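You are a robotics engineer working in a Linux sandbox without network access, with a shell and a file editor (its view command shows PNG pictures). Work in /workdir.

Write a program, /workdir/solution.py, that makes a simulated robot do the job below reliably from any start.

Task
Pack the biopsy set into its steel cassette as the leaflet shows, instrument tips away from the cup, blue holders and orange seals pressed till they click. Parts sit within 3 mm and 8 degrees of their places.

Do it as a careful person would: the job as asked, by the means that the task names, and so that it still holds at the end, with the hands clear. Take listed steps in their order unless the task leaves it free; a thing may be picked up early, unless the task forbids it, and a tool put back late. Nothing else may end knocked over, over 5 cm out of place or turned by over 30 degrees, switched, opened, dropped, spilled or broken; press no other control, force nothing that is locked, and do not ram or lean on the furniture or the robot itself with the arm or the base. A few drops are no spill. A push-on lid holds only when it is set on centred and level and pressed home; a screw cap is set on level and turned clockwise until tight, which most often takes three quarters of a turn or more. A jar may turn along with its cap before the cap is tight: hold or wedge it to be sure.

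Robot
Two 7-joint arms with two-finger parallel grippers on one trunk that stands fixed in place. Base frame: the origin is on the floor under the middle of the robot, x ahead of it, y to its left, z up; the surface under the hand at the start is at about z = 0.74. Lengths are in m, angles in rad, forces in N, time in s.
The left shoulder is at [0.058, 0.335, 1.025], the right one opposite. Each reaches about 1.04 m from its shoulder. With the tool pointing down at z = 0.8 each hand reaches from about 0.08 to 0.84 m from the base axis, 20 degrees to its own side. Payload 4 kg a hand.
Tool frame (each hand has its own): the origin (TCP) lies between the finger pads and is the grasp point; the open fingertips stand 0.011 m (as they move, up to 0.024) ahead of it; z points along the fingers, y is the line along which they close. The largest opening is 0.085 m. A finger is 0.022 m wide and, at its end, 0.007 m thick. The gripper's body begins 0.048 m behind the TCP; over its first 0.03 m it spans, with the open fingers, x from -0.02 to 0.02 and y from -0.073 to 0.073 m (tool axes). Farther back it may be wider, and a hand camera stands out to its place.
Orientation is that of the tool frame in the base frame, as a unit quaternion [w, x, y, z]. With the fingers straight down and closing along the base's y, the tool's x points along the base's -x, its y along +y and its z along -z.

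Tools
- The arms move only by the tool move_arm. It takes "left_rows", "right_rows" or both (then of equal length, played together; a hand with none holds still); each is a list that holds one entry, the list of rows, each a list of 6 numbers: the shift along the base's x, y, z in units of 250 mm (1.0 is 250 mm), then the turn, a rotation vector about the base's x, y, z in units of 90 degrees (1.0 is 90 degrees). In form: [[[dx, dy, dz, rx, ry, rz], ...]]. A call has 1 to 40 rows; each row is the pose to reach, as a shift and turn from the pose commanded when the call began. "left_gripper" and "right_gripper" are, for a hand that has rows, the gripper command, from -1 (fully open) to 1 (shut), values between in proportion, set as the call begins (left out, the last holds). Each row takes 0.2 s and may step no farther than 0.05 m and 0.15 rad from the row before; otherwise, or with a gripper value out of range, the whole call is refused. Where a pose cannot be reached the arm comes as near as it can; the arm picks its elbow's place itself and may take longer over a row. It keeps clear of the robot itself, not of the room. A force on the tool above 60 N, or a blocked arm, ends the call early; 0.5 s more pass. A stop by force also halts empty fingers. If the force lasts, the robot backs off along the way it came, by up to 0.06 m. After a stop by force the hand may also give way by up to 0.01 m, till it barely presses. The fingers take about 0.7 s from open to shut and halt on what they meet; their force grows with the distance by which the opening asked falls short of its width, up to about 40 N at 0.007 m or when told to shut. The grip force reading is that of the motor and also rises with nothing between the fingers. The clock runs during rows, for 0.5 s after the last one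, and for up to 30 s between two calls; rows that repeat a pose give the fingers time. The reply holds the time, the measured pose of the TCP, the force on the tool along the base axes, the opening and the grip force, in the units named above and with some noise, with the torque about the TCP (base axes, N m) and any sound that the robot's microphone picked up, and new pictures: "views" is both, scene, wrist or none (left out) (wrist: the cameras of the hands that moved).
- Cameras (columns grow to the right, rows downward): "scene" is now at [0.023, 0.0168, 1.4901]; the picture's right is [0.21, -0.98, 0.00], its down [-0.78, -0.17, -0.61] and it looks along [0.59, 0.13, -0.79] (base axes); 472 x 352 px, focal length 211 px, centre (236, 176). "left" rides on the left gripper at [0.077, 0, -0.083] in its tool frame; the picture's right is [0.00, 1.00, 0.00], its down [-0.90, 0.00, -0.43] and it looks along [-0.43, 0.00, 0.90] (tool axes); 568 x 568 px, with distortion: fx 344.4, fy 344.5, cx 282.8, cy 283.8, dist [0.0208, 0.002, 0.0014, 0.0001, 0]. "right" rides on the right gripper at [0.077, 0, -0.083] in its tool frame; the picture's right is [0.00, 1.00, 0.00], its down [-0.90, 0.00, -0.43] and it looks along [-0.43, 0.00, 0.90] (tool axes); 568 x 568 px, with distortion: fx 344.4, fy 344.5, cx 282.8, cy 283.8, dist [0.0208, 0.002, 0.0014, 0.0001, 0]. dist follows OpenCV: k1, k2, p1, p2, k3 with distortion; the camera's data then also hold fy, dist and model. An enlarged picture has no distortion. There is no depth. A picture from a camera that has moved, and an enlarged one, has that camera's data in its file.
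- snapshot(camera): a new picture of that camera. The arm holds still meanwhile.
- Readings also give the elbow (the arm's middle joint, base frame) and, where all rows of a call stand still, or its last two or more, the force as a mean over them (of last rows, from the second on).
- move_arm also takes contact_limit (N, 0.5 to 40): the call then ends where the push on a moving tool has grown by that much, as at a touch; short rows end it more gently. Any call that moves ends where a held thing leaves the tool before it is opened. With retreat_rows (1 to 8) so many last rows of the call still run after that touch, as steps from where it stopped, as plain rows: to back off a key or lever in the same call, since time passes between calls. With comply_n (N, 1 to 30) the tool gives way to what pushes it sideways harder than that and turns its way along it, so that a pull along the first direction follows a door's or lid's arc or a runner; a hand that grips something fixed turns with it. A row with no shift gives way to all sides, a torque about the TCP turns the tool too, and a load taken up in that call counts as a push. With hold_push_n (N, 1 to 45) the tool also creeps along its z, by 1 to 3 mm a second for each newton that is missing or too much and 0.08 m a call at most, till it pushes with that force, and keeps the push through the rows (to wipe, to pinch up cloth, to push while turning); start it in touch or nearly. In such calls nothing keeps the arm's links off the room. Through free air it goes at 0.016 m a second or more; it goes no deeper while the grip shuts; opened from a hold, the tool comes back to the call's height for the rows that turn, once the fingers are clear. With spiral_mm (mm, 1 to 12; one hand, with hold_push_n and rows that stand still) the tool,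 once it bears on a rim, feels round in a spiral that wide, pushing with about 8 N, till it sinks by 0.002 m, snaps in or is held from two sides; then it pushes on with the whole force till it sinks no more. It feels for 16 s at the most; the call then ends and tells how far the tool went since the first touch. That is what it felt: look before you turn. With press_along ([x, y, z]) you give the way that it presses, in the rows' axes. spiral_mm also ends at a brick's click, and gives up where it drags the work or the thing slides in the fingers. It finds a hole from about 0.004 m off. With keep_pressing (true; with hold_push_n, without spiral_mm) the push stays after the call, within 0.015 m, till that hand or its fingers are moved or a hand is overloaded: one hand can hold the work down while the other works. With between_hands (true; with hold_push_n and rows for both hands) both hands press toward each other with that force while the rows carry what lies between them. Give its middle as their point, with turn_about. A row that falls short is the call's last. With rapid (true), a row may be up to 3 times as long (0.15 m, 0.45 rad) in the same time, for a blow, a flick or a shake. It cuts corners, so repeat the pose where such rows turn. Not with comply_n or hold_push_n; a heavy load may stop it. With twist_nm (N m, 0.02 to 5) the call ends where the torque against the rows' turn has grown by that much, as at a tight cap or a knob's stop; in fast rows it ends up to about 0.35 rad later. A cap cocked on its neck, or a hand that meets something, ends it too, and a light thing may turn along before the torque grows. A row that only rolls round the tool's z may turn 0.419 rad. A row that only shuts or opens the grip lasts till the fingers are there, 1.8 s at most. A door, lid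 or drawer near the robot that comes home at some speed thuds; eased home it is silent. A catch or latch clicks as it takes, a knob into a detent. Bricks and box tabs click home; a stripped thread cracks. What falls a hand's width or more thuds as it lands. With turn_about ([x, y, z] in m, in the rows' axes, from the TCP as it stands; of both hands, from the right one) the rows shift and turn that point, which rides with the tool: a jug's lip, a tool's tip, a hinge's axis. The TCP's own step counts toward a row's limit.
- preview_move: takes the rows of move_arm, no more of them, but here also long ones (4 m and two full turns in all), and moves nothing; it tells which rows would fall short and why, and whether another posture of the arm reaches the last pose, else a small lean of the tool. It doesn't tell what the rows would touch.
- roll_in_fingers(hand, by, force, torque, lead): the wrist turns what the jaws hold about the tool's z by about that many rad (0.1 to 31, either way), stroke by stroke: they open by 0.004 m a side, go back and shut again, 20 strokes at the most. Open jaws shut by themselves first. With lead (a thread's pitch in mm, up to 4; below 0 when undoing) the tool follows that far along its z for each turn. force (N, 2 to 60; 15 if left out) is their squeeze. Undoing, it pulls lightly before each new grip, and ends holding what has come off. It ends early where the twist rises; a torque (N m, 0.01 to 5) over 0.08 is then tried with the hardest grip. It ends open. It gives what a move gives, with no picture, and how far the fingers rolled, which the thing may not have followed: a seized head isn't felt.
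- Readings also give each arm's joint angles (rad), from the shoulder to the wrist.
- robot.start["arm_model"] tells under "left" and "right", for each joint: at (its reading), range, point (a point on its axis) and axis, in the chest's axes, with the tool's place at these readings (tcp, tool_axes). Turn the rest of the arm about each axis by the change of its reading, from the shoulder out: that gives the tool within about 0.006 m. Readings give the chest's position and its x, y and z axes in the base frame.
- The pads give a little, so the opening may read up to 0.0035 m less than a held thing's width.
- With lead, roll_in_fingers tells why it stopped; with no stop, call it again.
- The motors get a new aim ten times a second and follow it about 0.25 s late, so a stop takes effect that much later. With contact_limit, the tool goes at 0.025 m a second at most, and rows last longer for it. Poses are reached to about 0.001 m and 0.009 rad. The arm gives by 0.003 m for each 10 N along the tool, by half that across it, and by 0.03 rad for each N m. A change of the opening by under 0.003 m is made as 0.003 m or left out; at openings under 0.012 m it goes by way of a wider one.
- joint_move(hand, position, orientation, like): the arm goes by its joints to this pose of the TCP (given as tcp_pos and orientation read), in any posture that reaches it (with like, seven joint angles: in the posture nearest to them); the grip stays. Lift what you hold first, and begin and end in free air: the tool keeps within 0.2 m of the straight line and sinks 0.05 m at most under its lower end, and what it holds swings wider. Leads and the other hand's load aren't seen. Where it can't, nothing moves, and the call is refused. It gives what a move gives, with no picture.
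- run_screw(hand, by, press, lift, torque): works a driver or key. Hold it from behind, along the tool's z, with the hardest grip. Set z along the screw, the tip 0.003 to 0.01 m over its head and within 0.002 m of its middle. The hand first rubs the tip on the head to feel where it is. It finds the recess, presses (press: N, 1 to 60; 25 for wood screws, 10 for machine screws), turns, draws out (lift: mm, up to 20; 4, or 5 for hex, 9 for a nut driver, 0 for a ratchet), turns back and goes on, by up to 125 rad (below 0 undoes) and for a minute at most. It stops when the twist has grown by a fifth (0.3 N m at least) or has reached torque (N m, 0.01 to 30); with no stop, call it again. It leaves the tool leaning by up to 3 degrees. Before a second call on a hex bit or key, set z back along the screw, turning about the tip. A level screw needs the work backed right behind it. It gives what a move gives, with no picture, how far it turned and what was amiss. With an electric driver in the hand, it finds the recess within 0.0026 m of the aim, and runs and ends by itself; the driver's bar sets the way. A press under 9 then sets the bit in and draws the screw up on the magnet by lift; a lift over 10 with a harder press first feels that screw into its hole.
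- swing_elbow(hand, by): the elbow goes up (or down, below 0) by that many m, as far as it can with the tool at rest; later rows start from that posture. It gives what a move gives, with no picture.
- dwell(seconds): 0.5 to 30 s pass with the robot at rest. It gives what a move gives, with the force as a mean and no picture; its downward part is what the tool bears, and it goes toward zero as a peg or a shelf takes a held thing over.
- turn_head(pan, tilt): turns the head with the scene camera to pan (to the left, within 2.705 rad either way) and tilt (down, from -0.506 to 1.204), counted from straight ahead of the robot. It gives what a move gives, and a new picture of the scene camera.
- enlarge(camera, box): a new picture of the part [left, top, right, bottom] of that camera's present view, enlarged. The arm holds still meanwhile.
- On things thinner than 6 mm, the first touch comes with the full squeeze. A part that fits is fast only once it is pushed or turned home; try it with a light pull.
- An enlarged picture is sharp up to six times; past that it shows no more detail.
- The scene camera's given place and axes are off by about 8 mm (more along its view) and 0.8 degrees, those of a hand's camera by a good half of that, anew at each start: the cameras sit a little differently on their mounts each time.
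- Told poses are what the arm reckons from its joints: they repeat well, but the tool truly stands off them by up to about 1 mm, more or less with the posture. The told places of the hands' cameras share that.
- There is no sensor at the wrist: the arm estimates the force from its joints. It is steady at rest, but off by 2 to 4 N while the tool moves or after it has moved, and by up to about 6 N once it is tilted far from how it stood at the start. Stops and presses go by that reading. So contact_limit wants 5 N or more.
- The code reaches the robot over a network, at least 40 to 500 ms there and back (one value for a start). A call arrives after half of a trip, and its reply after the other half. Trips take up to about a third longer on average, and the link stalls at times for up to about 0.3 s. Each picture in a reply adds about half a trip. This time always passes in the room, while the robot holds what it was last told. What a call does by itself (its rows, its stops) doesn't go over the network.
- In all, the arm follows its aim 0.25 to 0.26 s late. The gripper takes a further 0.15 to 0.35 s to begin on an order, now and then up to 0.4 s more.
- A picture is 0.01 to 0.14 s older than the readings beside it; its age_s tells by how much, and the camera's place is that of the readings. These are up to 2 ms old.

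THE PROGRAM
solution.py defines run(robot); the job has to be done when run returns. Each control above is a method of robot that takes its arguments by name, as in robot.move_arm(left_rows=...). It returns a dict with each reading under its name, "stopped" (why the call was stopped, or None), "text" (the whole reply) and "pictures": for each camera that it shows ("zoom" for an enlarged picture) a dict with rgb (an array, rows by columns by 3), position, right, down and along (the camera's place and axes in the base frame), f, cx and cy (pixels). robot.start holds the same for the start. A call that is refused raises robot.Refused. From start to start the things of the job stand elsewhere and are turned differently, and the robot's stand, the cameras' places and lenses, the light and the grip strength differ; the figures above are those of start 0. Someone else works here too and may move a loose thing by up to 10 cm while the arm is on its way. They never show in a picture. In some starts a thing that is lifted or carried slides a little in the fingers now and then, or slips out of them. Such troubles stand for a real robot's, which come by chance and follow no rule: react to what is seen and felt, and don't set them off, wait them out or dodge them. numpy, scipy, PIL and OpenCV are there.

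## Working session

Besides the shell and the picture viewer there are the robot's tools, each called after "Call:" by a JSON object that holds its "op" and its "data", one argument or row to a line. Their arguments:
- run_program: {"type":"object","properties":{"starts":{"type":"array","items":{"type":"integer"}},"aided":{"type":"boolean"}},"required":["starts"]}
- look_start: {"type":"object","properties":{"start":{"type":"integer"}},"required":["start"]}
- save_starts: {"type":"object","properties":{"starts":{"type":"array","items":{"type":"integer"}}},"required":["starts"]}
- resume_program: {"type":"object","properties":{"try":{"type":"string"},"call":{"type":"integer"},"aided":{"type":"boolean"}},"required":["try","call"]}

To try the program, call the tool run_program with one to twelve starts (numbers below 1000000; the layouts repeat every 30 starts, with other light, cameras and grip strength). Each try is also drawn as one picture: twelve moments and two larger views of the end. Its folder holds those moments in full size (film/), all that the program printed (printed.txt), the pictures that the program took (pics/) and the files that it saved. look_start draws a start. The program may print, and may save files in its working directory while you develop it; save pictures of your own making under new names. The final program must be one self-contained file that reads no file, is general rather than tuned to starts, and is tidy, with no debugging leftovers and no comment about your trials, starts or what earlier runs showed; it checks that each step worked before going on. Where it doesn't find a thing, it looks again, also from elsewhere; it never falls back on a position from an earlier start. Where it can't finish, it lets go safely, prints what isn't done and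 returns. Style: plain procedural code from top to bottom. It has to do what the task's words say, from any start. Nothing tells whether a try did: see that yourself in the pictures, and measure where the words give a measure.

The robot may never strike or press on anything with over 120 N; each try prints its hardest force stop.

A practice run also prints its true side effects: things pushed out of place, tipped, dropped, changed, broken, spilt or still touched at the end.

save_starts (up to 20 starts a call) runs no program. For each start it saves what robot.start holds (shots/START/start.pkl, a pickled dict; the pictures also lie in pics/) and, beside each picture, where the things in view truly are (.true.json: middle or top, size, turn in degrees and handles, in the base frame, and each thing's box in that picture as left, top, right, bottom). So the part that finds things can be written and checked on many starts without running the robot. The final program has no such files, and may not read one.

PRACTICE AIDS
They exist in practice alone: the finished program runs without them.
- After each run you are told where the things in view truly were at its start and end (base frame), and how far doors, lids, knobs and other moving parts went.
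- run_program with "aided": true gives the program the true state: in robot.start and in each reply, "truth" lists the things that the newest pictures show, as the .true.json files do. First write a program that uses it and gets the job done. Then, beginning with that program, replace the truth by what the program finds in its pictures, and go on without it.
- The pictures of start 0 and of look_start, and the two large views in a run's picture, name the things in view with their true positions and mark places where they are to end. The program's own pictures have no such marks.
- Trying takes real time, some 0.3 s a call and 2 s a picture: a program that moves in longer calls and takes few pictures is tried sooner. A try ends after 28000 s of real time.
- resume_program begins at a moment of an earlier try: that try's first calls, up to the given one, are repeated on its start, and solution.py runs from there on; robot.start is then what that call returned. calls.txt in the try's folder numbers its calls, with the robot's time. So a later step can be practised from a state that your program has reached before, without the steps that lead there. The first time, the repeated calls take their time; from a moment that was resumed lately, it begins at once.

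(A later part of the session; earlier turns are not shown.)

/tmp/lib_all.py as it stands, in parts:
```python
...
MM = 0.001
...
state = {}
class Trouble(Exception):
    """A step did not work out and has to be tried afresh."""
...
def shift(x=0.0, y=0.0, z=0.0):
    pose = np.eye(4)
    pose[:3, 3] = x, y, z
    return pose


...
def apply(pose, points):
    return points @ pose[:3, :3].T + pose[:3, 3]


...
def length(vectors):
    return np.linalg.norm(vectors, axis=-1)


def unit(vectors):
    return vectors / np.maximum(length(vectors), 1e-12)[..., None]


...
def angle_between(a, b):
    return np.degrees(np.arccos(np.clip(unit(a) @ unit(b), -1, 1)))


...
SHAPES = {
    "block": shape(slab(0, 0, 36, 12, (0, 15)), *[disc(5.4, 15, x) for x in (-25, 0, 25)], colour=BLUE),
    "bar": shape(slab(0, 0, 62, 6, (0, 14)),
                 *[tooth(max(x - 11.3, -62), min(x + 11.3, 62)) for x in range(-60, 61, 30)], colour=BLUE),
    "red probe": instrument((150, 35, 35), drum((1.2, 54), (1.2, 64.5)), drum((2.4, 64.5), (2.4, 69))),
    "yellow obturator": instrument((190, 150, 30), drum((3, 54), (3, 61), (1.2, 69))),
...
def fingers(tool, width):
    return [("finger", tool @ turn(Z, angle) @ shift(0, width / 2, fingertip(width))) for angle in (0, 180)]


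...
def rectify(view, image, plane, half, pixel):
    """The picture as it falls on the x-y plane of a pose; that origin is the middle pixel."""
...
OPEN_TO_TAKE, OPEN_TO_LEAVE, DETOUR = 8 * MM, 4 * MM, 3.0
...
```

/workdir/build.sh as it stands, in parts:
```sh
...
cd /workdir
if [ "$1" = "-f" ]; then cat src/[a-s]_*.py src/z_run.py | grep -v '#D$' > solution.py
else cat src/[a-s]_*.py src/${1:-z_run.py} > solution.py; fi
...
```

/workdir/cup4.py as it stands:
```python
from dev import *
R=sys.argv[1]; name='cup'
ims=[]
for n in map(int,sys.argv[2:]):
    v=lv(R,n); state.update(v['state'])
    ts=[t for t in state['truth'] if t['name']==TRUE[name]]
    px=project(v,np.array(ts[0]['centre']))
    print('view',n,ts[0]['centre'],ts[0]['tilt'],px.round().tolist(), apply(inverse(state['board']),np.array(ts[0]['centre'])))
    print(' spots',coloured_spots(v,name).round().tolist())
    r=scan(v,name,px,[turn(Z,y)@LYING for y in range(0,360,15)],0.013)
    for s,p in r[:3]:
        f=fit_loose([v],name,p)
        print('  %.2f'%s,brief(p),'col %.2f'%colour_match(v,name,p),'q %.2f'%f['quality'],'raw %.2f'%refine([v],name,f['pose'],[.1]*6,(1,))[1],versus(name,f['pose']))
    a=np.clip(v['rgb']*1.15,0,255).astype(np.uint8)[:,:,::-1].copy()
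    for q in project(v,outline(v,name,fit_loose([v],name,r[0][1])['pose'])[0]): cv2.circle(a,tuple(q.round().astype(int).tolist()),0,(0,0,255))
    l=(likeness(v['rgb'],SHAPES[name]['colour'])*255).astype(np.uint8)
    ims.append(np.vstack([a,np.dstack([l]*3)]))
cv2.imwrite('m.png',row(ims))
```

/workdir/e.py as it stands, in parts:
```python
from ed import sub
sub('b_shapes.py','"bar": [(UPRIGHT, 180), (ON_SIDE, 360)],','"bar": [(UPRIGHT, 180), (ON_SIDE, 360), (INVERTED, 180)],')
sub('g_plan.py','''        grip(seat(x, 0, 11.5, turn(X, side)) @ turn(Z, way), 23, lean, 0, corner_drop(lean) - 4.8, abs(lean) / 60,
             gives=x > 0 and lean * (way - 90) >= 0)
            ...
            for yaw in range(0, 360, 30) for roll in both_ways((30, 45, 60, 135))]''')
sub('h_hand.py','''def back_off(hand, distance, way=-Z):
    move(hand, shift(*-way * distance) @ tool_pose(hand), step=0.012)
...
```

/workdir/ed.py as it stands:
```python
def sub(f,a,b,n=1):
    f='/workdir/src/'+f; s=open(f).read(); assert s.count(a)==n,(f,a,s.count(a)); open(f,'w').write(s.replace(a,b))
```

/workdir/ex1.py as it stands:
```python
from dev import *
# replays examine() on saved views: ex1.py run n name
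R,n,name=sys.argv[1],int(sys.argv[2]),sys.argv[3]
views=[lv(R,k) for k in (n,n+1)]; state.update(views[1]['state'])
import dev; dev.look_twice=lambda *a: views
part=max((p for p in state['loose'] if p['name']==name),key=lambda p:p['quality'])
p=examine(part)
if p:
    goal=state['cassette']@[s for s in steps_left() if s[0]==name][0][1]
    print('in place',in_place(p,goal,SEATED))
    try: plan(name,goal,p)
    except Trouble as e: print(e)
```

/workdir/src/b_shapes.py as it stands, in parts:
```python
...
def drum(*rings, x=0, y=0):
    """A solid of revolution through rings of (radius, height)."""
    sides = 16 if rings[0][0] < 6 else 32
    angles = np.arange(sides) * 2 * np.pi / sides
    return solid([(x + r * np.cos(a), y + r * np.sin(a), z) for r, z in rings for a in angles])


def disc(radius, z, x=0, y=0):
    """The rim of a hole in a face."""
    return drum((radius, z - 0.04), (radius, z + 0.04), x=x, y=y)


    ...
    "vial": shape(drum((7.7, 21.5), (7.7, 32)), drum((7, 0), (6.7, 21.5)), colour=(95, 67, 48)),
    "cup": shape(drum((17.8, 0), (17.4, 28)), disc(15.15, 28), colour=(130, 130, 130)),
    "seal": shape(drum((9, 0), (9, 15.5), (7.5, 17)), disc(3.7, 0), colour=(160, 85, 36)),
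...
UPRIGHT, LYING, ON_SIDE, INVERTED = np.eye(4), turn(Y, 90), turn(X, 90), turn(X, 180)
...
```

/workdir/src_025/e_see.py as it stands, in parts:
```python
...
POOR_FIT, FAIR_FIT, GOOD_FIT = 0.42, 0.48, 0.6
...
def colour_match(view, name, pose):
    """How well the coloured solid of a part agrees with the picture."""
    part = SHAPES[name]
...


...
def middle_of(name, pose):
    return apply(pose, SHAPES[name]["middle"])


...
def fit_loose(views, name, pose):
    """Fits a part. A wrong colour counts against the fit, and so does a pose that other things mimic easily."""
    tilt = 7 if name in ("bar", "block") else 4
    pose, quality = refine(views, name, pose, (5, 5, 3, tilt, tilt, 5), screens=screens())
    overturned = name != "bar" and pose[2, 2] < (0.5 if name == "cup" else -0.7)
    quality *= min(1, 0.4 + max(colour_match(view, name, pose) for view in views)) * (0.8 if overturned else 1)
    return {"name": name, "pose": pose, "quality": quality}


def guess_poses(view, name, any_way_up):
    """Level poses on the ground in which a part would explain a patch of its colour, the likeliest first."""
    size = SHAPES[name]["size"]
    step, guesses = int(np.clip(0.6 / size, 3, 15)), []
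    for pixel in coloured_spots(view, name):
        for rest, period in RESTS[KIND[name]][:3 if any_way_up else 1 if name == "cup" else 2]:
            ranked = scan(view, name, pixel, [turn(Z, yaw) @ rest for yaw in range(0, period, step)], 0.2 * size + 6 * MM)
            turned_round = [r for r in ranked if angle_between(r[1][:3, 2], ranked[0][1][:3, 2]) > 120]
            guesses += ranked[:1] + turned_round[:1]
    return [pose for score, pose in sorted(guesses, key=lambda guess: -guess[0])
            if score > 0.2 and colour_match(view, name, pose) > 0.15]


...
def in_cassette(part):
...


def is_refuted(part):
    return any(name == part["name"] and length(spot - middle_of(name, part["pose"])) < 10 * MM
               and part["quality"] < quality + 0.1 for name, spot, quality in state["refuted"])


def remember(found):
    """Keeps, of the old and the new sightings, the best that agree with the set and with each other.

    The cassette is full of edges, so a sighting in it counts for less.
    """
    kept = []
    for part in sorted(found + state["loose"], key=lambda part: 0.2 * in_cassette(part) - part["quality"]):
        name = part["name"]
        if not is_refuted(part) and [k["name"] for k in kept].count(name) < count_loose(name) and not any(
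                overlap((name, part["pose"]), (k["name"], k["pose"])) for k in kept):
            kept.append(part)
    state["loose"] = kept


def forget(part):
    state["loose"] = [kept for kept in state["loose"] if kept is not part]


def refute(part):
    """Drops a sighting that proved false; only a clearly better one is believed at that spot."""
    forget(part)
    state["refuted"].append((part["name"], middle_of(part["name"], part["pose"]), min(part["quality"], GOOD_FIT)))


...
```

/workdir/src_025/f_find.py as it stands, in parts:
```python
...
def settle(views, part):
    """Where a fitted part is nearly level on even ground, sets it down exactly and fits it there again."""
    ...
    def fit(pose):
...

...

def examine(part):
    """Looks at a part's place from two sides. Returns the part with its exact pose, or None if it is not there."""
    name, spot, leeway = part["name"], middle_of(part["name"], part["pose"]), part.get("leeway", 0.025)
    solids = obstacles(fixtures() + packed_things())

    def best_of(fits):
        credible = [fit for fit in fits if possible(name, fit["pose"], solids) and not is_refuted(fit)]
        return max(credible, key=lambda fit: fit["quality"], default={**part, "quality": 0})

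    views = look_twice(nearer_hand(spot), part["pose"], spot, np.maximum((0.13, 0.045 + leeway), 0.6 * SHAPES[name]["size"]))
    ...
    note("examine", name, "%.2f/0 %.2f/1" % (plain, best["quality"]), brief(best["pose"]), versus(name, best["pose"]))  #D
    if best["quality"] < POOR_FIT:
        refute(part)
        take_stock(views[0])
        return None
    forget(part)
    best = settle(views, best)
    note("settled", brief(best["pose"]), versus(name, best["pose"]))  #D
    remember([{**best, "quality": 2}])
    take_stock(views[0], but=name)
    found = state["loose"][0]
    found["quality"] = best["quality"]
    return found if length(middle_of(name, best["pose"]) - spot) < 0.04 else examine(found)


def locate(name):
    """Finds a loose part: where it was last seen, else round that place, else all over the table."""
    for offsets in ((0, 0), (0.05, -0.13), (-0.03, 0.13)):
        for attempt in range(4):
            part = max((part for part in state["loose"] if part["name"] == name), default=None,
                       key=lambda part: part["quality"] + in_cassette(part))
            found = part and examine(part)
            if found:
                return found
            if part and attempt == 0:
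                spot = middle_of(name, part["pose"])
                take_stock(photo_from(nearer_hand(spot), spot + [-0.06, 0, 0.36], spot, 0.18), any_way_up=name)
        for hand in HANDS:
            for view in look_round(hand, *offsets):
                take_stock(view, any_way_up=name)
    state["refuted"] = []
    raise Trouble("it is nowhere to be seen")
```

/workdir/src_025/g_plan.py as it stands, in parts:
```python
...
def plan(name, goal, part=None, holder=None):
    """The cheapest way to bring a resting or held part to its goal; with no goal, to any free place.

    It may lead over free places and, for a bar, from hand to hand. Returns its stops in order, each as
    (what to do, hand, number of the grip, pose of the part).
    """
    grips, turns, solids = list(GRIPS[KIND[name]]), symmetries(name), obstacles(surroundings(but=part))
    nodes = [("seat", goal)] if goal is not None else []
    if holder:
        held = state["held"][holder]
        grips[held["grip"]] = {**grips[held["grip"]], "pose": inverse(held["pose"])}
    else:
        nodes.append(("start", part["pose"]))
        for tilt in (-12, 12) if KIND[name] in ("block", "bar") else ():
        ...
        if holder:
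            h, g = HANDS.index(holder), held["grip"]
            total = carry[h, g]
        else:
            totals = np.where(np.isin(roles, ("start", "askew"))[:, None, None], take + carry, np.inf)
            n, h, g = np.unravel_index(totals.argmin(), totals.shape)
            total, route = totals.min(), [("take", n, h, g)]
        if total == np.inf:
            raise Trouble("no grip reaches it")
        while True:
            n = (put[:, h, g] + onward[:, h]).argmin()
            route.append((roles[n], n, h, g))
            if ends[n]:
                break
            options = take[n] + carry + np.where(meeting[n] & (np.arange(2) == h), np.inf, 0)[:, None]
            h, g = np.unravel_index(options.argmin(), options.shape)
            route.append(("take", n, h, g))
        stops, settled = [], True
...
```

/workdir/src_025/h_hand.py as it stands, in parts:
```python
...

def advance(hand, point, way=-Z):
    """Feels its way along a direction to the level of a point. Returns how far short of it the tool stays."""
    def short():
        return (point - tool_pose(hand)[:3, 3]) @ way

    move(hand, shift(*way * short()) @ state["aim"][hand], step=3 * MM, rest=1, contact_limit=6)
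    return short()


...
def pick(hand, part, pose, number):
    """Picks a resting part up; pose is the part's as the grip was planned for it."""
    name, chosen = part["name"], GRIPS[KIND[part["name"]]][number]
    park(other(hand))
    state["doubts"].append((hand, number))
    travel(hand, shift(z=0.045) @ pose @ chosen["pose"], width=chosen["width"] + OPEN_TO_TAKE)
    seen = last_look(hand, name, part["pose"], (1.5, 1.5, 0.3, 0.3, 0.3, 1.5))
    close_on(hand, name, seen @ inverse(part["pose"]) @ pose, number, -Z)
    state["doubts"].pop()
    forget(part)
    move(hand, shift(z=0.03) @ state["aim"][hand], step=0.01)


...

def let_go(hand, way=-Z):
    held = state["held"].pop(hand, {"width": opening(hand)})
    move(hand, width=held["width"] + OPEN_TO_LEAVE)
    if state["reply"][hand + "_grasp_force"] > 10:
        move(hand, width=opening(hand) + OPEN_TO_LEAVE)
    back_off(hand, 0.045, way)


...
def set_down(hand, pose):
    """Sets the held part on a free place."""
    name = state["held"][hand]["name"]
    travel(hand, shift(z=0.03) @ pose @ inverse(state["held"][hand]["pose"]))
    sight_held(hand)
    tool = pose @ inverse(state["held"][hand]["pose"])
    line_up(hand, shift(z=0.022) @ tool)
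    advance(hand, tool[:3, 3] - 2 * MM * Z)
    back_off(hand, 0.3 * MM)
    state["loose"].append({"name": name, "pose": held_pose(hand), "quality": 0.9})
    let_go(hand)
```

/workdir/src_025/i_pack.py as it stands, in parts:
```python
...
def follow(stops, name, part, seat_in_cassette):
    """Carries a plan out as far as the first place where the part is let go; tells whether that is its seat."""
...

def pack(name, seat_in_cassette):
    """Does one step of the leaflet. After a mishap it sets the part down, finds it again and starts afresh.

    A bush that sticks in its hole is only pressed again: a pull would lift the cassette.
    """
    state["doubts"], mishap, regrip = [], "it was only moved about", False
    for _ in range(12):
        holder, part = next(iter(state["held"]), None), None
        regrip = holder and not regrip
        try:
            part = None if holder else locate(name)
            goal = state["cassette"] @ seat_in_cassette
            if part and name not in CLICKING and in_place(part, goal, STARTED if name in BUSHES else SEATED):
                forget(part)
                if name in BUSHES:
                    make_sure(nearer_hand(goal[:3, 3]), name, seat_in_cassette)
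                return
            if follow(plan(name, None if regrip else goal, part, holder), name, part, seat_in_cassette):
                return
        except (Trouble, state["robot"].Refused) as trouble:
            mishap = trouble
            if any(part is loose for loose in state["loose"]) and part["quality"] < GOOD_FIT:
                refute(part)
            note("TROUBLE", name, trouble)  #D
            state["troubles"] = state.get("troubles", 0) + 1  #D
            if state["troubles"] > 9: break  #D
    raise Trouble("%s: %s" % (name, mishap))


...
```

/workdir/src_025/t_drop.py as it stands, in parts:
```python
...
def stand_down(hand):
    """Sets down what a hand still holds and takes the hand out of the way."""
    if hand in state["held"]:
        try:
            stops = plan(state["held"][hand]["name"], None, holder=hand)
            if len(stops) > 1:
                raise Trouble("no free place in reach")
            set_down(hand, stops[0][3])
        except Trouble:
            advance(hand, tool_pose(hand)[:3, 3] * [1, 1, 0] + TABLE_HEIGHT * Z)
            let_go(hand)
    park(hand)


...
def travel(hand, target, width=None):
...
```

```bash
cd /workdir && python3 - <<'E'
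from ed import sub
sub('b_shapes.py','drum((17.8, 0), (17.4, 28)), disc(15.15, 28)','drum((17.8, 0), (17.4, 28)), disc(15.15, 28), disc(17.8, 3.7)')
sub('b_shapes.py','"""The rim of a hole in a face."""','"""A circle on a surface: a seam or the rim of a hole."""')
sub('e_see.py','''    overturned = name != "bar" and pose[2, 2] < (0.5 if name == "cup" else -0.7)
''','''    overturned = name != "bar" and pose[2, 2] < (0.5 if name == "cup" and len(views) == 1 else -0.7)
''')
sub('f_find.py','''        return max(credible, key=lambda fit: fit["quality"], default={**part, "quality": 0})
''','''        return max(credible, key=lambda fit: (fit["quality"] > POOR_FIT, fit["quality"] - 0.1 * in_cassette(fit)),
                   default={**part, "quality": 0})
''')
sub('f_find.py','''def examine(part):
''','''def shows_bore(view, pose):
    """Whether the end of a seal that is closed in this pose is dark in the middle."""
    end = rectify(view, view["rgb"][..., 0], pose @ shift(z=17 * MM), 6 * MM, MM)
    return end[4:9, 4:9].mean() < 0.8 * np.median([end[0, 6], end[12, 6], end[6, 0], end[6, 12]])


def examine(part):
''')
sub('f_find.py','''    forget(part)
    best = settle(views, best)
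''','''    forget(part)
    if name == "seal" and best["pose"][2, 2] > 0.7 and all(shows_bore(view, best["pose"]) for view in views):
        best["pose"] = best["pose"] @ shift(z=17 * MM) @ INVERTED
    best = settle(views, best)
''')
sub('e_see.py','''    return any(name == part["name"] and length(spot - middle_of(name, part["pose"])) < 10 * MM
               and part["quality"] < quality + 0.1 for name, spot, quality in state["refuted"])
''','''    name = part["name"]
    return any(old["name"] == name and length(middle_of(name, old["pose"]) - middle_of(name, part["pose"])) < 10 * MM
               and part["quality"] < old["quality"] + 0.1 for old in state["refuted"])
''')
sub('e_see.py','''    state["refuted"].append((part["name"], middle_of(part["name"], part["pose"]), min(part["quality"], GOOD_FIT)))
''','''    state["refuted"].append({**part, "quality": min(part["quality"], GOOD_FIT)})
''')
sub('f_find.py','''    state["refuted"] = []
    raise''','''    doubted, state["refuted"] = state["refuted"], []
    state["loose"] = [part for part in state["loose"] if part["name"] != name]
    remember([part for part in doubted if part["name"] == name and part.get("examined")])
    raise''')
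sub('f_find.py','''    remember([{**best, "quality": 2}])
''','''    remember([{**best, "quality": 2, "examined": True}])
''')
sub('h_hand.py','''def advance(hand''','''def way_in(tool):
    """The steepest way down that keeps to the plane between the fingers."""
    return unit(tool[2, 1] * tool[:3, 1] - Z)


def advance(hand''')
sub('h_hand.py','''    travel(hand, shift(z=0.045) @ pose @ chosen["pose"], width=chosen["width"] + OPEN_TO_TAKE)
''','''    way = way_in(pose @ chosen["pose"])
    travel(hand, shift(*-way * 0.045) @ pose @ chosen["pose"], width=chosen["width"] + OPEN_TO_TAKE)
''')
sub('h_hand.py','''@ pose, number, -Z)''','''@ pose, number, way)''')
sub('h_hand.py','''def let_go(hand, way=-Z):''','''def let_go(hand, way):''')
sub('h_hand.py','''"quality": 0.9})
    let_go(hand)''','''"quality": 0.9})
    let_go(hand, way_in(tool))''')
sub('i_pack.py','''    let_go(hand)''','''    let_go(hand, way_in(tool))''')
sub('z_run.py','''let_go(hand)''','''let_go(hand, -Z)''')
sub('t_drop.py','''let_go(hand)''','''let_go(hand, -Z)''')
E
time python3 reg.py new 'cup|seal' runs/025_start* ; diff /tmp/reg_old.txt /tmp/reg_new.txt | grep '^[<>]' | sort -k2,2 -k3,3n -s | cut -c1-110
```

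```text
< 025_start11 149 cup near   2/ 25 0.73  [-1.1, 1.0, 1.1] yaw -2.0 tilt 0 (est 0.0)
> 025_start11 149 cup near   2/ 25 0.72  [-1.0, 0.9, 1.1] yaw -2.0 tilt 0 (est 0.0)
< 025_start75 220 cup near   0/ 25 0.80  [-0.2, 0.0, 0.5] yaw -42.0 tilt 0 (est 0.0)
> 025_start75 220 cup near   0/ 25 0.75  [-0.1, 0.0, 0.5] yaw -42.0 tilt 0 (est 0.0)
< 025_start75 223 cup near  44/100 0.49  [-0.7, -0.7, 0.2] yaw -90.0 tilt 90 (est 90.0)
> 025_start75 223 cup near  44/100 0.43  [6.0, -4.4, 24.7] yaw -90.0 tilt 90 (est 88.5)
< 025_start75 225 cup near   1/ 25 0.48  [-0.7, -0.6, 0.2] yaw -90.0 tilt 90 (est 90.0)
> 025_start75 225 cup near   1/ 25 0.64  [-0.6, -0.7, 0.1] yaw -90.0 tilt 90 (est 90.0)
< 025_start75 229 cup near   2/ 25 0.43  [-0.1, -0.6, 0.2] yaw -180.0 tilt 90 (est 90.0)
> 025_start75 229 cup near   2/ 25 0.60  [-0.1, -0.7, 0.2] yaw -180.0 tilt 90 (est 90.0)
< 025_start76 138 cup near   1/ 25 0.77  [0.1, -0.1, 0.5] yaw -82.0 tilt 0 (est 0.0)
> 025_start76 138 cup near   1/ 25 0.73  [0.1, -0.1, 0.5] yaw -82.0 tilt 0 (est 0.0)
< 025_start76 141 cup near  57/100 0.65  [0.1, 0.7, 1.3] yaw -44.0 tilt 23 (est 22.5)
> 025_start76 141 cup near  57/100 0.62  [0.3, 1.0, 1.4] yaw -44.0 tilt 23 (est 23.3)
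< 025_start76 143 cup near   1/ 25 0.82  [0.1, 0.7, 1.4] yaw -44.0 tilt 23 (est 23.0)
> 025_start76 143 cup near   1/ 25 0.76  [0.2, 0.9, 1.4] yaw -44.0 tilt 23 (est 23.3)
< 025_start77 139 cup near   1/ 25 0.83  [-0.4, -0.8, 0.7] yaw -37.0 tilt 0 (est 0.0)
> 025_start77 139 cup near   1/ 25 0.79  [-0.4, -0.8, 0.7] yaw -37.0 tilt 0 (est 0.0)
< 025_start78 235 cup near   3/ 25 0.65  [0.1, 0.7, -0.7] yaw 73.0 tilt 18 (est 16.9)
> 025_start78 235 cup near   3/ 25 0.63  [0.2, 0.5, -0.6] yaw 73.0 tilt 18 (est 17.3)
< 025_start78 238 cup near  24/100 0.77  [0.4, 0.3, -1.3] yaw 50.0 tilt 0 (est 0.0)
> 025_start78 238 cup near  24/100 0.70  [0.3, 0.3, -1.3] yaw 50.0 tilt 0 (est 0.0)
< 025_start79 159 cup near 367/ 25 -
> 025_start79 159 cup near 367/ 25 0.44  [-12.6, 397.6, 60.7] yaw -16.0 tilt 0 (est 95.4)
< 025_start79 202 cup near 368/ 25 -
> 025_start79 202 cup near 368/ 25 0.47  [-17.5, 365.6, 15.6] yaw -16.0 tilt 0 (est 90.0)
< 025_start92 127 cup near   1/ 25 0.77  [-0.9, -0.9, 0.1] yaw 22.0 tilt 0 (est 0.0)
> 025_start92 127 cup near   1/ 25 0.70  [-1.0, -0.9, 0.1] yaw 22.0 tilt 0 (est 0.0)
< 025_start92 130 cup near  12/100 0.80  [-0.3, -0.4, 0.0] yaw 7.0 tilt 0 (est 0.0)
> 025_start92 130 cup near  12/100 0.67  [-0.4, -0.4, 0.1] yaw 7.0 tilt 0 (est 0.0)
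< 025_start92 158 seal near   3/ 25 0.91  [0.1, -0.4, 0.7] yaw -157.0 tilt 180 (est 0.0)
> 025_start92 158 seal near   3/ 25 0.91  [0.1, -0.7, 0.6] yaw -157.0 tilt 180 (est 180.0)
< 025_start92 164 seal near   4/ 25 0.93  [-0.3, -0.5, 0.7] yaw -157.0 tilt 180 (est 0.0)
> 025_start92 164 seal near   4/ 25 0.93  [-0.3, -0.2, 0.6] yaw -157.0 tilt 180 (est 180.0)
< 025_start92 170 seal near   3/ 25 0.94  [-0.2, -0.9, 0.7] yaw -157.0 tilt 180 (est 0.0)
> 025_start92 170 seal near   3/ 25 0.94  [-0.2, -0.9, 0.6] yaw -157.0 tilt 180 (est 180.0)
< 025_start92 176 seal near   3/ 25 0.94  [-0.5, -0.7, 0.7] yaw -158.0 tilt 180 (est 0.0)
> 025_start92 176 seal near   3/ 25 0.94  [-0.6, -0.4, 0.6] yaw -158.0 tilt 180 (est 180.0)
< 025_start92 182 seal near   3/ 25 0.90  [0.1, 0.2, 0.7] yaw -158.0 tilt 180 (est 0.0)
> 025_start92 182 seal near   3/ 25 0.90  [0.2, -0.2, 0.6] yaw -158.0 tilt 180 (est 180.0)
< 025_start94 129 cup near   2/ 25 0.87  [0.3, -0.5, -0.1] yaw 47.0 tilt 0 (est 0.0)
> 025_start94 129 cup near   2/ 25 0.81  [0.2, -0.5, -0.1] yaw 47.0 tilt 0 (est 0.0)
< 025_start94 132 cup near  86/100 0.45  [-85.3, 145.5, 3.2] yaw 75.0 tilt 90 (est 28.2)
> 025_start94 132 cup near  86/100 0.58  [-0.0, -0.2, -0.2] yaw 75.0 tilt 90 (est 90.0)
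< 025_start94 134 cup near 169/ 25 -
> 025_start94 134 cup near 169/ 25 0.45  [-85.2, 145.7, 11.8] yaw 75.0 tilt 90 (est 25.6)
< 025_start94 147 cup near  27/ 25 0.47  [0.0, -0.3, -0.3] yaw 75.0 tilt 90 (est 90.0)
> 025_start94 147 cup near  27/ 25 0.59  [-0.0, -0.2, -0.3] yaw 75.0 tilt 90 (est 90.0)
< 025_start94 151 cup near   2/ 25 -
> 025_start94 151 cup near   2/ 25 0.56  [-0.4, 0.1, -0.3] yaw 180.0 tilt 90 (est 90.0)
< 025_start94 154 cup near   9/ 25 0.42  [-0.4, 0.2, -0.3] yaw 180.0 tilt 90 (est 90.0)
> 025_start94 154 cup near   9/ 25 0.56  [-0.4, 0.1, -0.3] yaw 180.0 tilt 90 (est 90.0)
< 025_start94 193 cup near 999/ 25 0.42  [168.6, 1038.4, -0.2] yaw 180.0 tilt 90 (est 90.0)
> 025_start94 193 cup near 999/ 25 -
real	2m34.715s
user	5m3.987s
sys	0m0.284s
```

```bash
cd /workdir && grep -h " plan " runs/02[45]_*/log.txt | python3 -c "
import sys,re,numpy as np
from scipy.spatial.transform import Rotation as R
import collections
d=collections.defaultdict(list)
for l in sys.stdin:
    name=re.search(r'plan ([a-z ]+) \d',l).group(1).split()[-1]
    for a,v in re.findall(r'\| (\w+) \w+ g\d+ [\d.]+ (\[.*?\])',l):
        v=eval(v); m=R.from_rotvec(np.radians(v[3:])).as_matrix()
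        d[name,a].append(round(abs(np.degrees(np.arcsin(m[2,1])))/5)*5)
for k in sorted(d): print(k,sorted(collections.Counter(d[k]).items()))
"
```

```text
('bar', 'meeting') [(30, 25), (45, 2), (60, 20)]
('bar', 'place') [(0, 2)]
('bar', 'seat') [(0, 60)]
('bar', 'take') [(0, 52), (5, 4), (10, 4), (30, 20), (45, 2), (60, 25)]
('block', 'place') [(0, 1)]
('block', 'seat') [(0, 22)]
('block', 'take') [(0, 22), (10, 1)]
('bush', 'place') [(0, 19)]
('bush', 'seat') [(0, 84)]
('bush', 'take') [(0, 97), (10, 1), (15, 2), (20, 2), (35, 1)]
('cup', 'place') [(0, 3)]
('cup', 'seat') [(0, 27)]
('cup', 'take') [(0, 24), (5, 1), (10, 2), (15, 2)]
('gauge', 'seat') [(15, 23), (30, 3)]
('gauge', 'take') [(0, 9), (5, 3), (10, 7), (15, 5), (20, 1), (25, 1)]
('lid', 'seat') [(0, 21)]
('lid', 'take') [(0, 21)]
('obturator', 'seat') [(15, 23)]
('obturator', 'take') [(5, 4), (10, 10), (15, 6), (25, 3)]
('probe', 'seat') [(0, 26)]
('probe', 'take') [(10, 9), (15, 10), (20, 1), (25, 1), (45, 1)]
('seal', 'place') [(0, 8)]
('seal', 'seat') [(0, 55)]
('seal', 'take') [(0, 56), (15, 1), (25, 1)]
('tamper', 'seat') [(0, 2), (15, 23), (30, 1)]
('tamper', 'take') [(0, 5), (5, 1), (10, 7), (15, 10), (30, 1)]
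('vial', 'place') [(0, 3)]
('vial', 'seat') [(0, 25)]
('vial', 'take') [(0, 27)]
```

```bash
cd /workdir && python3 - <<'E'
from ed import sub
sub('e_see.py','''    overturned = name != "bar" and pose[2, 2] < (0.5 if name == "cup" and len(views) == 1 else -0.7)
    quality *= min(1, 0.4 + max(colour_match(view, name, pose) for view in views)) * (0.8 if overturned else 1)
    return {"name": name, "pose": pose, "quality": quality}
''','''    part = {"name": name, "pose": pose, "quality": quality * min(1, 0.4 + max(colour_match(view, name, pose) for view in views))}
    lying_cup = name == "cup" and pose[2, 2] < 0.5 and (len(views) == 1 or in_cassette(part))
    if lying_cup or (name != "bar" and pose[2, 2] < -0.7):
        part["quality"] *= 0.8
    return part
''')
E
python3 ex1.py 025_start92 158 seal; python3 ex1.py 025_start78 95 "red probe"; python3 ex1.py 025_start75 108 "black bush"; python3 ex1.py 025_start94 147 cup;  python3 cup4.py 025_start75 223 224
```

```text
examine seal 0.91/0 0.91/1 [466.1, -162.7, 749.5] [-0.3, -0.0, -43.8] TRUE est-true [0.1, -0.7, 2.0] yaw -157.0 tilt 180 (est 0.3)
settled [466.1, -162.7, 765.1] [167.1, -67.0, 0.0] TRUE est-true [0.1, -0.7, 0.6] yaw -157.0 tilt 180 (est 180.0)
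stock seal 2.00 [466, -163, 754]; seal 0.84 [397, -73, 748]
in place False
plan seal 11.26 437 | take left g22 2.0 [451, -159, 775, -54, 7, 158] | place left g22 2.3 [535, -290, 765, -41, -41, -83] | take right g17 2.2 [535, -325, 767, 30, 30, -86] | seat right g17 1.8 [665, 163, 816, 40, -41, 83]
examine black bush 0.58/0 0.58/1 [648.7, -143.7, 751.6] [-121.0, -1.4, 132.7] TRUE est-true [0.2, -0.8, -1.1] yaw 92.0 tilt 90 (est 84.7)
settled [649.1, -143.2, 753.8] [122.4, 2.6, -131.3] TRUE est-true [0.6, -0.5, 0.8] yaw 92.0 tilt 90 (est 86.0)
stock black bush 2.00 [627, -144, 755]; seal 0.92 [631, -167, 760]; seal 0.91 [427, -336, 749]; vial 0.83 [485, -331, 767]; cup 0.83 [583, -383, 754]; lid 0.80 [502, 0, 768]; pink bush 0.53 [789, -214, 747]
in place False
no grip reaches it
view 223 [0.655, -0.271, 0.766] 90 [366.0, 268.0] [ 0.07 -0.27  0.03]
 spots [[220.0, 346.0], [364.0, 268.0], [308.0, 354.0], [262.0, 482.0], [416.0, 534.0], [450.0, 126.0], [92.0, 276.0]]
  0.60 [655.7, -294.1, 766.2] [-69.3, 69.3, 69.3] col 0.70 q 0.45 raw 0.56 TRUE est-true [1.3, -8.5, 0.6] yaw -90.0 tilt 90 (est 90.6)
  0.60 [657.0, -262.2, 766.2] [69.3, 69.3, -69.3] col 0.72 q 0.46 raw 0.58 TRUE est-true [1.7, -4.9, 1.3] yaw -90.0 tilt 90 (est 89.1)
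  0.55 [640.4, -271.0, 766.2] [0.0, 90.0, 0.0] col 0.79 q 0.54 raw 0.68 TRUE est-true [-1.4, -1.0, -0.6] yaw -90.0 tilt 90 (est 93.1)
view 224 [0.655, -0.271, 0.766] 90 [451.0, 185.0] [ 0.07 -0.27  0.03]
 spots [[290.0, 234.0], [366.0, 258.0], [6.0, 152.0], [458.0, 174.0], [288.0, 372.0], [44.0, 36.0], [414.0, 416.0], [102.0, 194.0], [122.0, 132.0], [494.0, 494.0], [468.0, 276.0], [202.0, 144.0]]
  0.49 [656.2, -286.2, 766.2] [-69.3, 69.3, 69.3] col 0.61 q 0.31 raw 0.38 TRUE est-true [1.1, -1.6, 0.1] yaw -90.0 tilt 90 (est 89.7)
  0.47 [640.3, -271.6, 766.2] [0.0, 90.0, 0.0] col 0.60 q 0.52 raw 0.65 TRUE est-true [-0.6, -0.5, 0.3] yaw -90.0 tilt 90 (est 89.0)
  0.41 [655.6, -254.3, 766.2] [69.3, 69.3, -69.3] col 0.55 q 0.26 raw 0.35 TRUE est-true [0.0, 2.7, 0.4] yaw -90.0 tilt 90 (est 93.2)Traceback (most recent call last):
  File "/workdir/ex1.py", line 7, in <module>
    p=examine(part)
  File "/tmp/lib_all.py", line 1096, in examine
    best = best_of(fits)
  File "/tmp/lib_all.py", line 1087, in best_of
    credible = [fit for fit in fits if possible(name, fit["pose"], solids) and not is_refuted(fit)]
                                                                                   ~~~~~~~~~~^^^^^
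  File "/tmp/lib_all.py", line 950, in is_refuted
    return any(old["name"] == name and length(middle_of(name, old["pose"]) - middle_of(name, part["pose"])) < 10 * MM
               and part["quality"] < old["quality"] + 0.1 for old in state["refuted"])
  File "/tmp/lib_all.py", line 950, in <genexpr>
    return any(old["name"] == name and length(middle_of(name, old["pose"]) - middle_of(name, part["pose"])) < 10 * MM
               ~~~^^^^^^^^
TypeError: tuple indices must be integers or slices, not str
Traceback (most recent call last):
  File "/workdir/ex1.py", line 7, in <module>
    p=examine(part)
  File "/tmp/lib_all.py", line 1096, in examine
    best = best_of(fits)
  File "/tmp/lib_all.py", line 1087, in best_of
    credible = [fit for fit in fits if possible(name, fit["pose"], solids) and not is_refuted(fit)]
                                                                                   ~~~~~~~~~~^^^^^
  File "/tmp/lib_all.py", line 950, in is_refuted
    return any(old["name"] == name and length(middle_of(name, old["pose"]) - middle_of(name, part["pose"])) < 10 * MM
  File "/tmp/lib_all.py", line 950, in <genexpr>
    return any(old["name"] == name and length(middle_of(name, old["pose"]) - middle_of(name, part["pose"])) < 10 * MM
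               ~~~^^^^^^^^
TypeError: tuple indices must be integers or slices, not str
```

View /workdir/m.png

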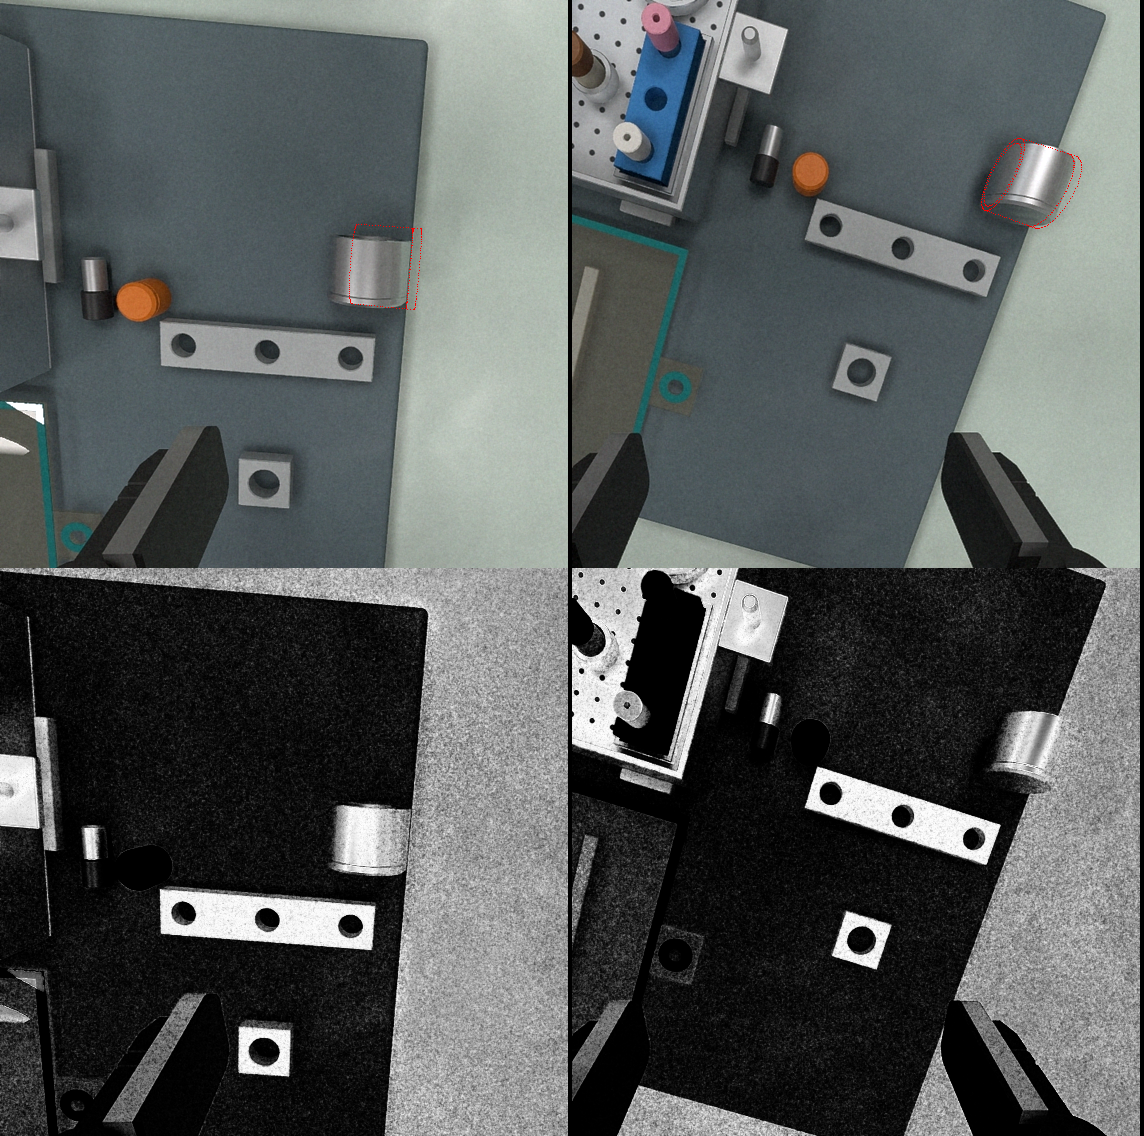

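```bash
cd /workdir && python3 - <<'E'
from ed import sub
sub('e_see.py','''            turned_round = [r for r in ranked if angle_between(r[1][:3, 2], ranked[0][1][:3, 2]) > 120]
            guesses += ranked[:1] + turned_round[:1]
''','''            ranked = [r for r in ranked if r[0] > 0.55 * ranked[0][0]]
            while ranked:
                guesses.append(ranked[0])
                ranked = [r for r in ranked if angle_between(r[1][:3, 2], ranked[0][1][:3, 2]) > 65]
''')
sub('g_plan.py','''            raise Trouble("no grip reaches it")
''','''            return []
''')
sub('g_plan.py','''    (what to do, hand, number of the grip, pose of the part).
''','''    (what to do, hand, number of the grip, pose of the part), or none if there is no way.
''')
sub('i_pack.py','''def pack(name, seat_in_cassette):
''','''def make_room(part):
    """Takes a loose part that lies hard by this one to a free place; tells whether there was one."""
    outline_points = cKDTree(apply(part["pose"], SHAPES[part["name"]]["edges"][:, 0]))
    nearness = [(outline_points.query(apply(loose["pose"], SHAPES[loose["name"]]["edges"][:, 0]))[0].min(), i)
                for i, loose in enumerate(state["loose"]) if loose is not part]
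    neighbour = nearness and min(nearness)[0] < 0.025 and examine(state["loose"][min(nearness)[1]])
    stops = neighbour and plan(neighbour["name"], None, neighbour)
    if stops:
        follow(stops, neighbour["name"], neighbour, None)
    return bool(stops)


def pack(name, seat_in_cassette):
''')
sub('i_pack.py','''            if follow(plan(name, None if regrip else goal, part, holder), name, part, seat_in_cassette):
                return
''','''            stops = plan(name, None if regrip else goal, part, holder)
            if not stops and not (part and make_room(part)):
                raise Trouble("no grip reaches it")
            if follow(stops, name, part, seat_in_cassette):
                return
''')
for f in ('z_run.py','t_drop.py'):
    sub(f,'if len(stops) > 1:','if len(stops) != 1:')
E
sed -i "s/state.update(views\[1\]\['state'\])/state.update(views[1]['state']); state['refuted']=[]/" ex1.py
cat > ex3.py <<'E'
exec(open('ex1.py').read())
import dev
dev.examine=lambda p:p
def fol(stops,name,part,seat):
    print('moved',name); part['pose']=stops[-1][3]
dev.follow=fol
print(make_room(p)); print(len(plan(name,goal,p)))
lid=[q for q in state['loose'] if q['name']=='lid'][0]; print(len(plan('lid',None,lid)))
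E
python3 ex1.py 025_start78 95 "red probe"; python3 ex3.py 025_start75 108 "black bush"; python3 ex1.py 025_start94 147 cup; python3 ex1.py 025_start75 225 cup
```

```text
examine red probe 0.07/0 0.56/1 [631.9, 216.1, 768.2] [6.6, 72.1, 38.5] TRUE est-true [0.7, -0.9, -0.3] yaw -163.0 tilt 27 (est 70.8)
settled [631.9, 216.1, 768.2] [6.6, 72.1, 38.5] TRUE est-true [0.7, -0.9, -0.3] yaw -163.0 tilt 27 (est 70.8)
stock red probe 2.00 [632, 216, 768]; seal 0.95 [498, 65, 748]; white bush 0.90 [749, -174, 768]; seal 0.89 [785, -308, 747]; vial 0.88 [590, -193, 774]; lid 0.82 [602, 49, 767]; pink bush 0.75 [490, -221, 744]; black bush 0.61 [715, -249, 761]; cup 0.59 [500, -163,
in place False
plan red probe 1.32 59 | take left g7 0.4 [629, 231, 784, 15, -67, -165] | seat left g7 0.9 [721, 91, 790, -13, -13, -89]
examine black bush 0.58/0 0.58/1 [648.7, -143.7, 751.6] [-121.0, -1.4, 132.7] TRUE est-true [0.2, -0.8, -1.1] yaw 92.0 tilt 90 (est 84.7)
settled [649.1, -143.2, 753.8] [122.4, 2.6, -131.3] TRUE est-true [0.6, -0.5, 0.8] yaw 92.0 tilt 90 (est 86.0)
stock black bush 2.00 [627, -144, 755]; seal 0.92 [631, -167, 760]; seal 0.91 [427, -336, 749]; vial 0.83 [485, -331, 767]; cup 0.83 [583, -383, 754]; lid 0.80 [502, 0, 768]; pink bush 0.53 [789, -214, 747]
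in place False
plan seal 1.55 148 | take right g14 1.4 [627, -175, 778, 12, -21, 59] | place right g14 0.1 [658, 203, 778, 9, -23, 44]
moved seal
True
plan black bush 8.96 161 | take right g18 4.0 [620, -144, 777, 25, 2, -177] | place right g18 1.8 [665, -231, 779, 54, -54, 78] | take right g12 0.0 [662, -211, 789, 1, -8, 15] | seat right g12 0.0 [638, -87, 797, 1, -8, 15]
4
plan lid 0.14 2 | take left g6 0.1 [502, 3, 787, -6, -7, -90] | place left g6 0.0 [631, 400, 772, 0, -8, 0]
2
examine cup 0.18/0 0.59/1 [829.6, -167.5, 757.5] [48.3, 76.5, 26.1] TRUE est-true [0.1, -0.3, -0.3] yaw 75.0 tilt 90 (est 89.4)
settled [829.5, -167.5, 757.7] [48.5, 77.0, 26.1] TRUE est-true [-0.0, -0.2, -0.3] yaw 75.0 tilt 90 (est 90.0)
stock cup 2.00 [843, -171, 758]; seal 0.95 [437, 174, 748]; seal 0.91 [434, -145, 748]; lid 0.80 [552, 50, 767]
in place False
plan cup 9.80 109 | take right g1 1.8 [832, -169, 772, -54, 2, 155] | place right g1 1.5 [585, -321, 772, 30, 30, -86] | take right g7 1.9 [585, -290, 770, -45, -45, -82] | seat right g7 1.6 [746, -21, 787, -46, 6, 159]
examine cup 0.64/0 0.64/1 [640.4, -271.8, 765.7] [-0.8, 89.8, -0.3] TRUE est-true [-0.6, -0.7, -0.2] yaw -90.0 tilt 90 (est 89.8)
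settled [640.3, -271.8, 766.1] [-0.9, 90.0, -0.2] TRUE est-true [-0.6, -0.7, 0.1] yaw -90.0 tilt 90 (est 90.0)
stock cup 2.00 [654, -272, 766]; seal 0.95 [631, -168, 760]; seal 0.86 [427, -336, 749]; lid 0.70 [502, 0, 768]
in place False
plan cup 9.52 142 | take right g19 1.5 [660, -271, 785, -1, 0, 0] | place right g19 1.6 [665, -216, 785, 0, 0, -90] | take right g7 1.8 [665, -231, 778, 45, -45, 82] | seat right g7 1.6 [694, -71, 787, -46, 6, 159]
```

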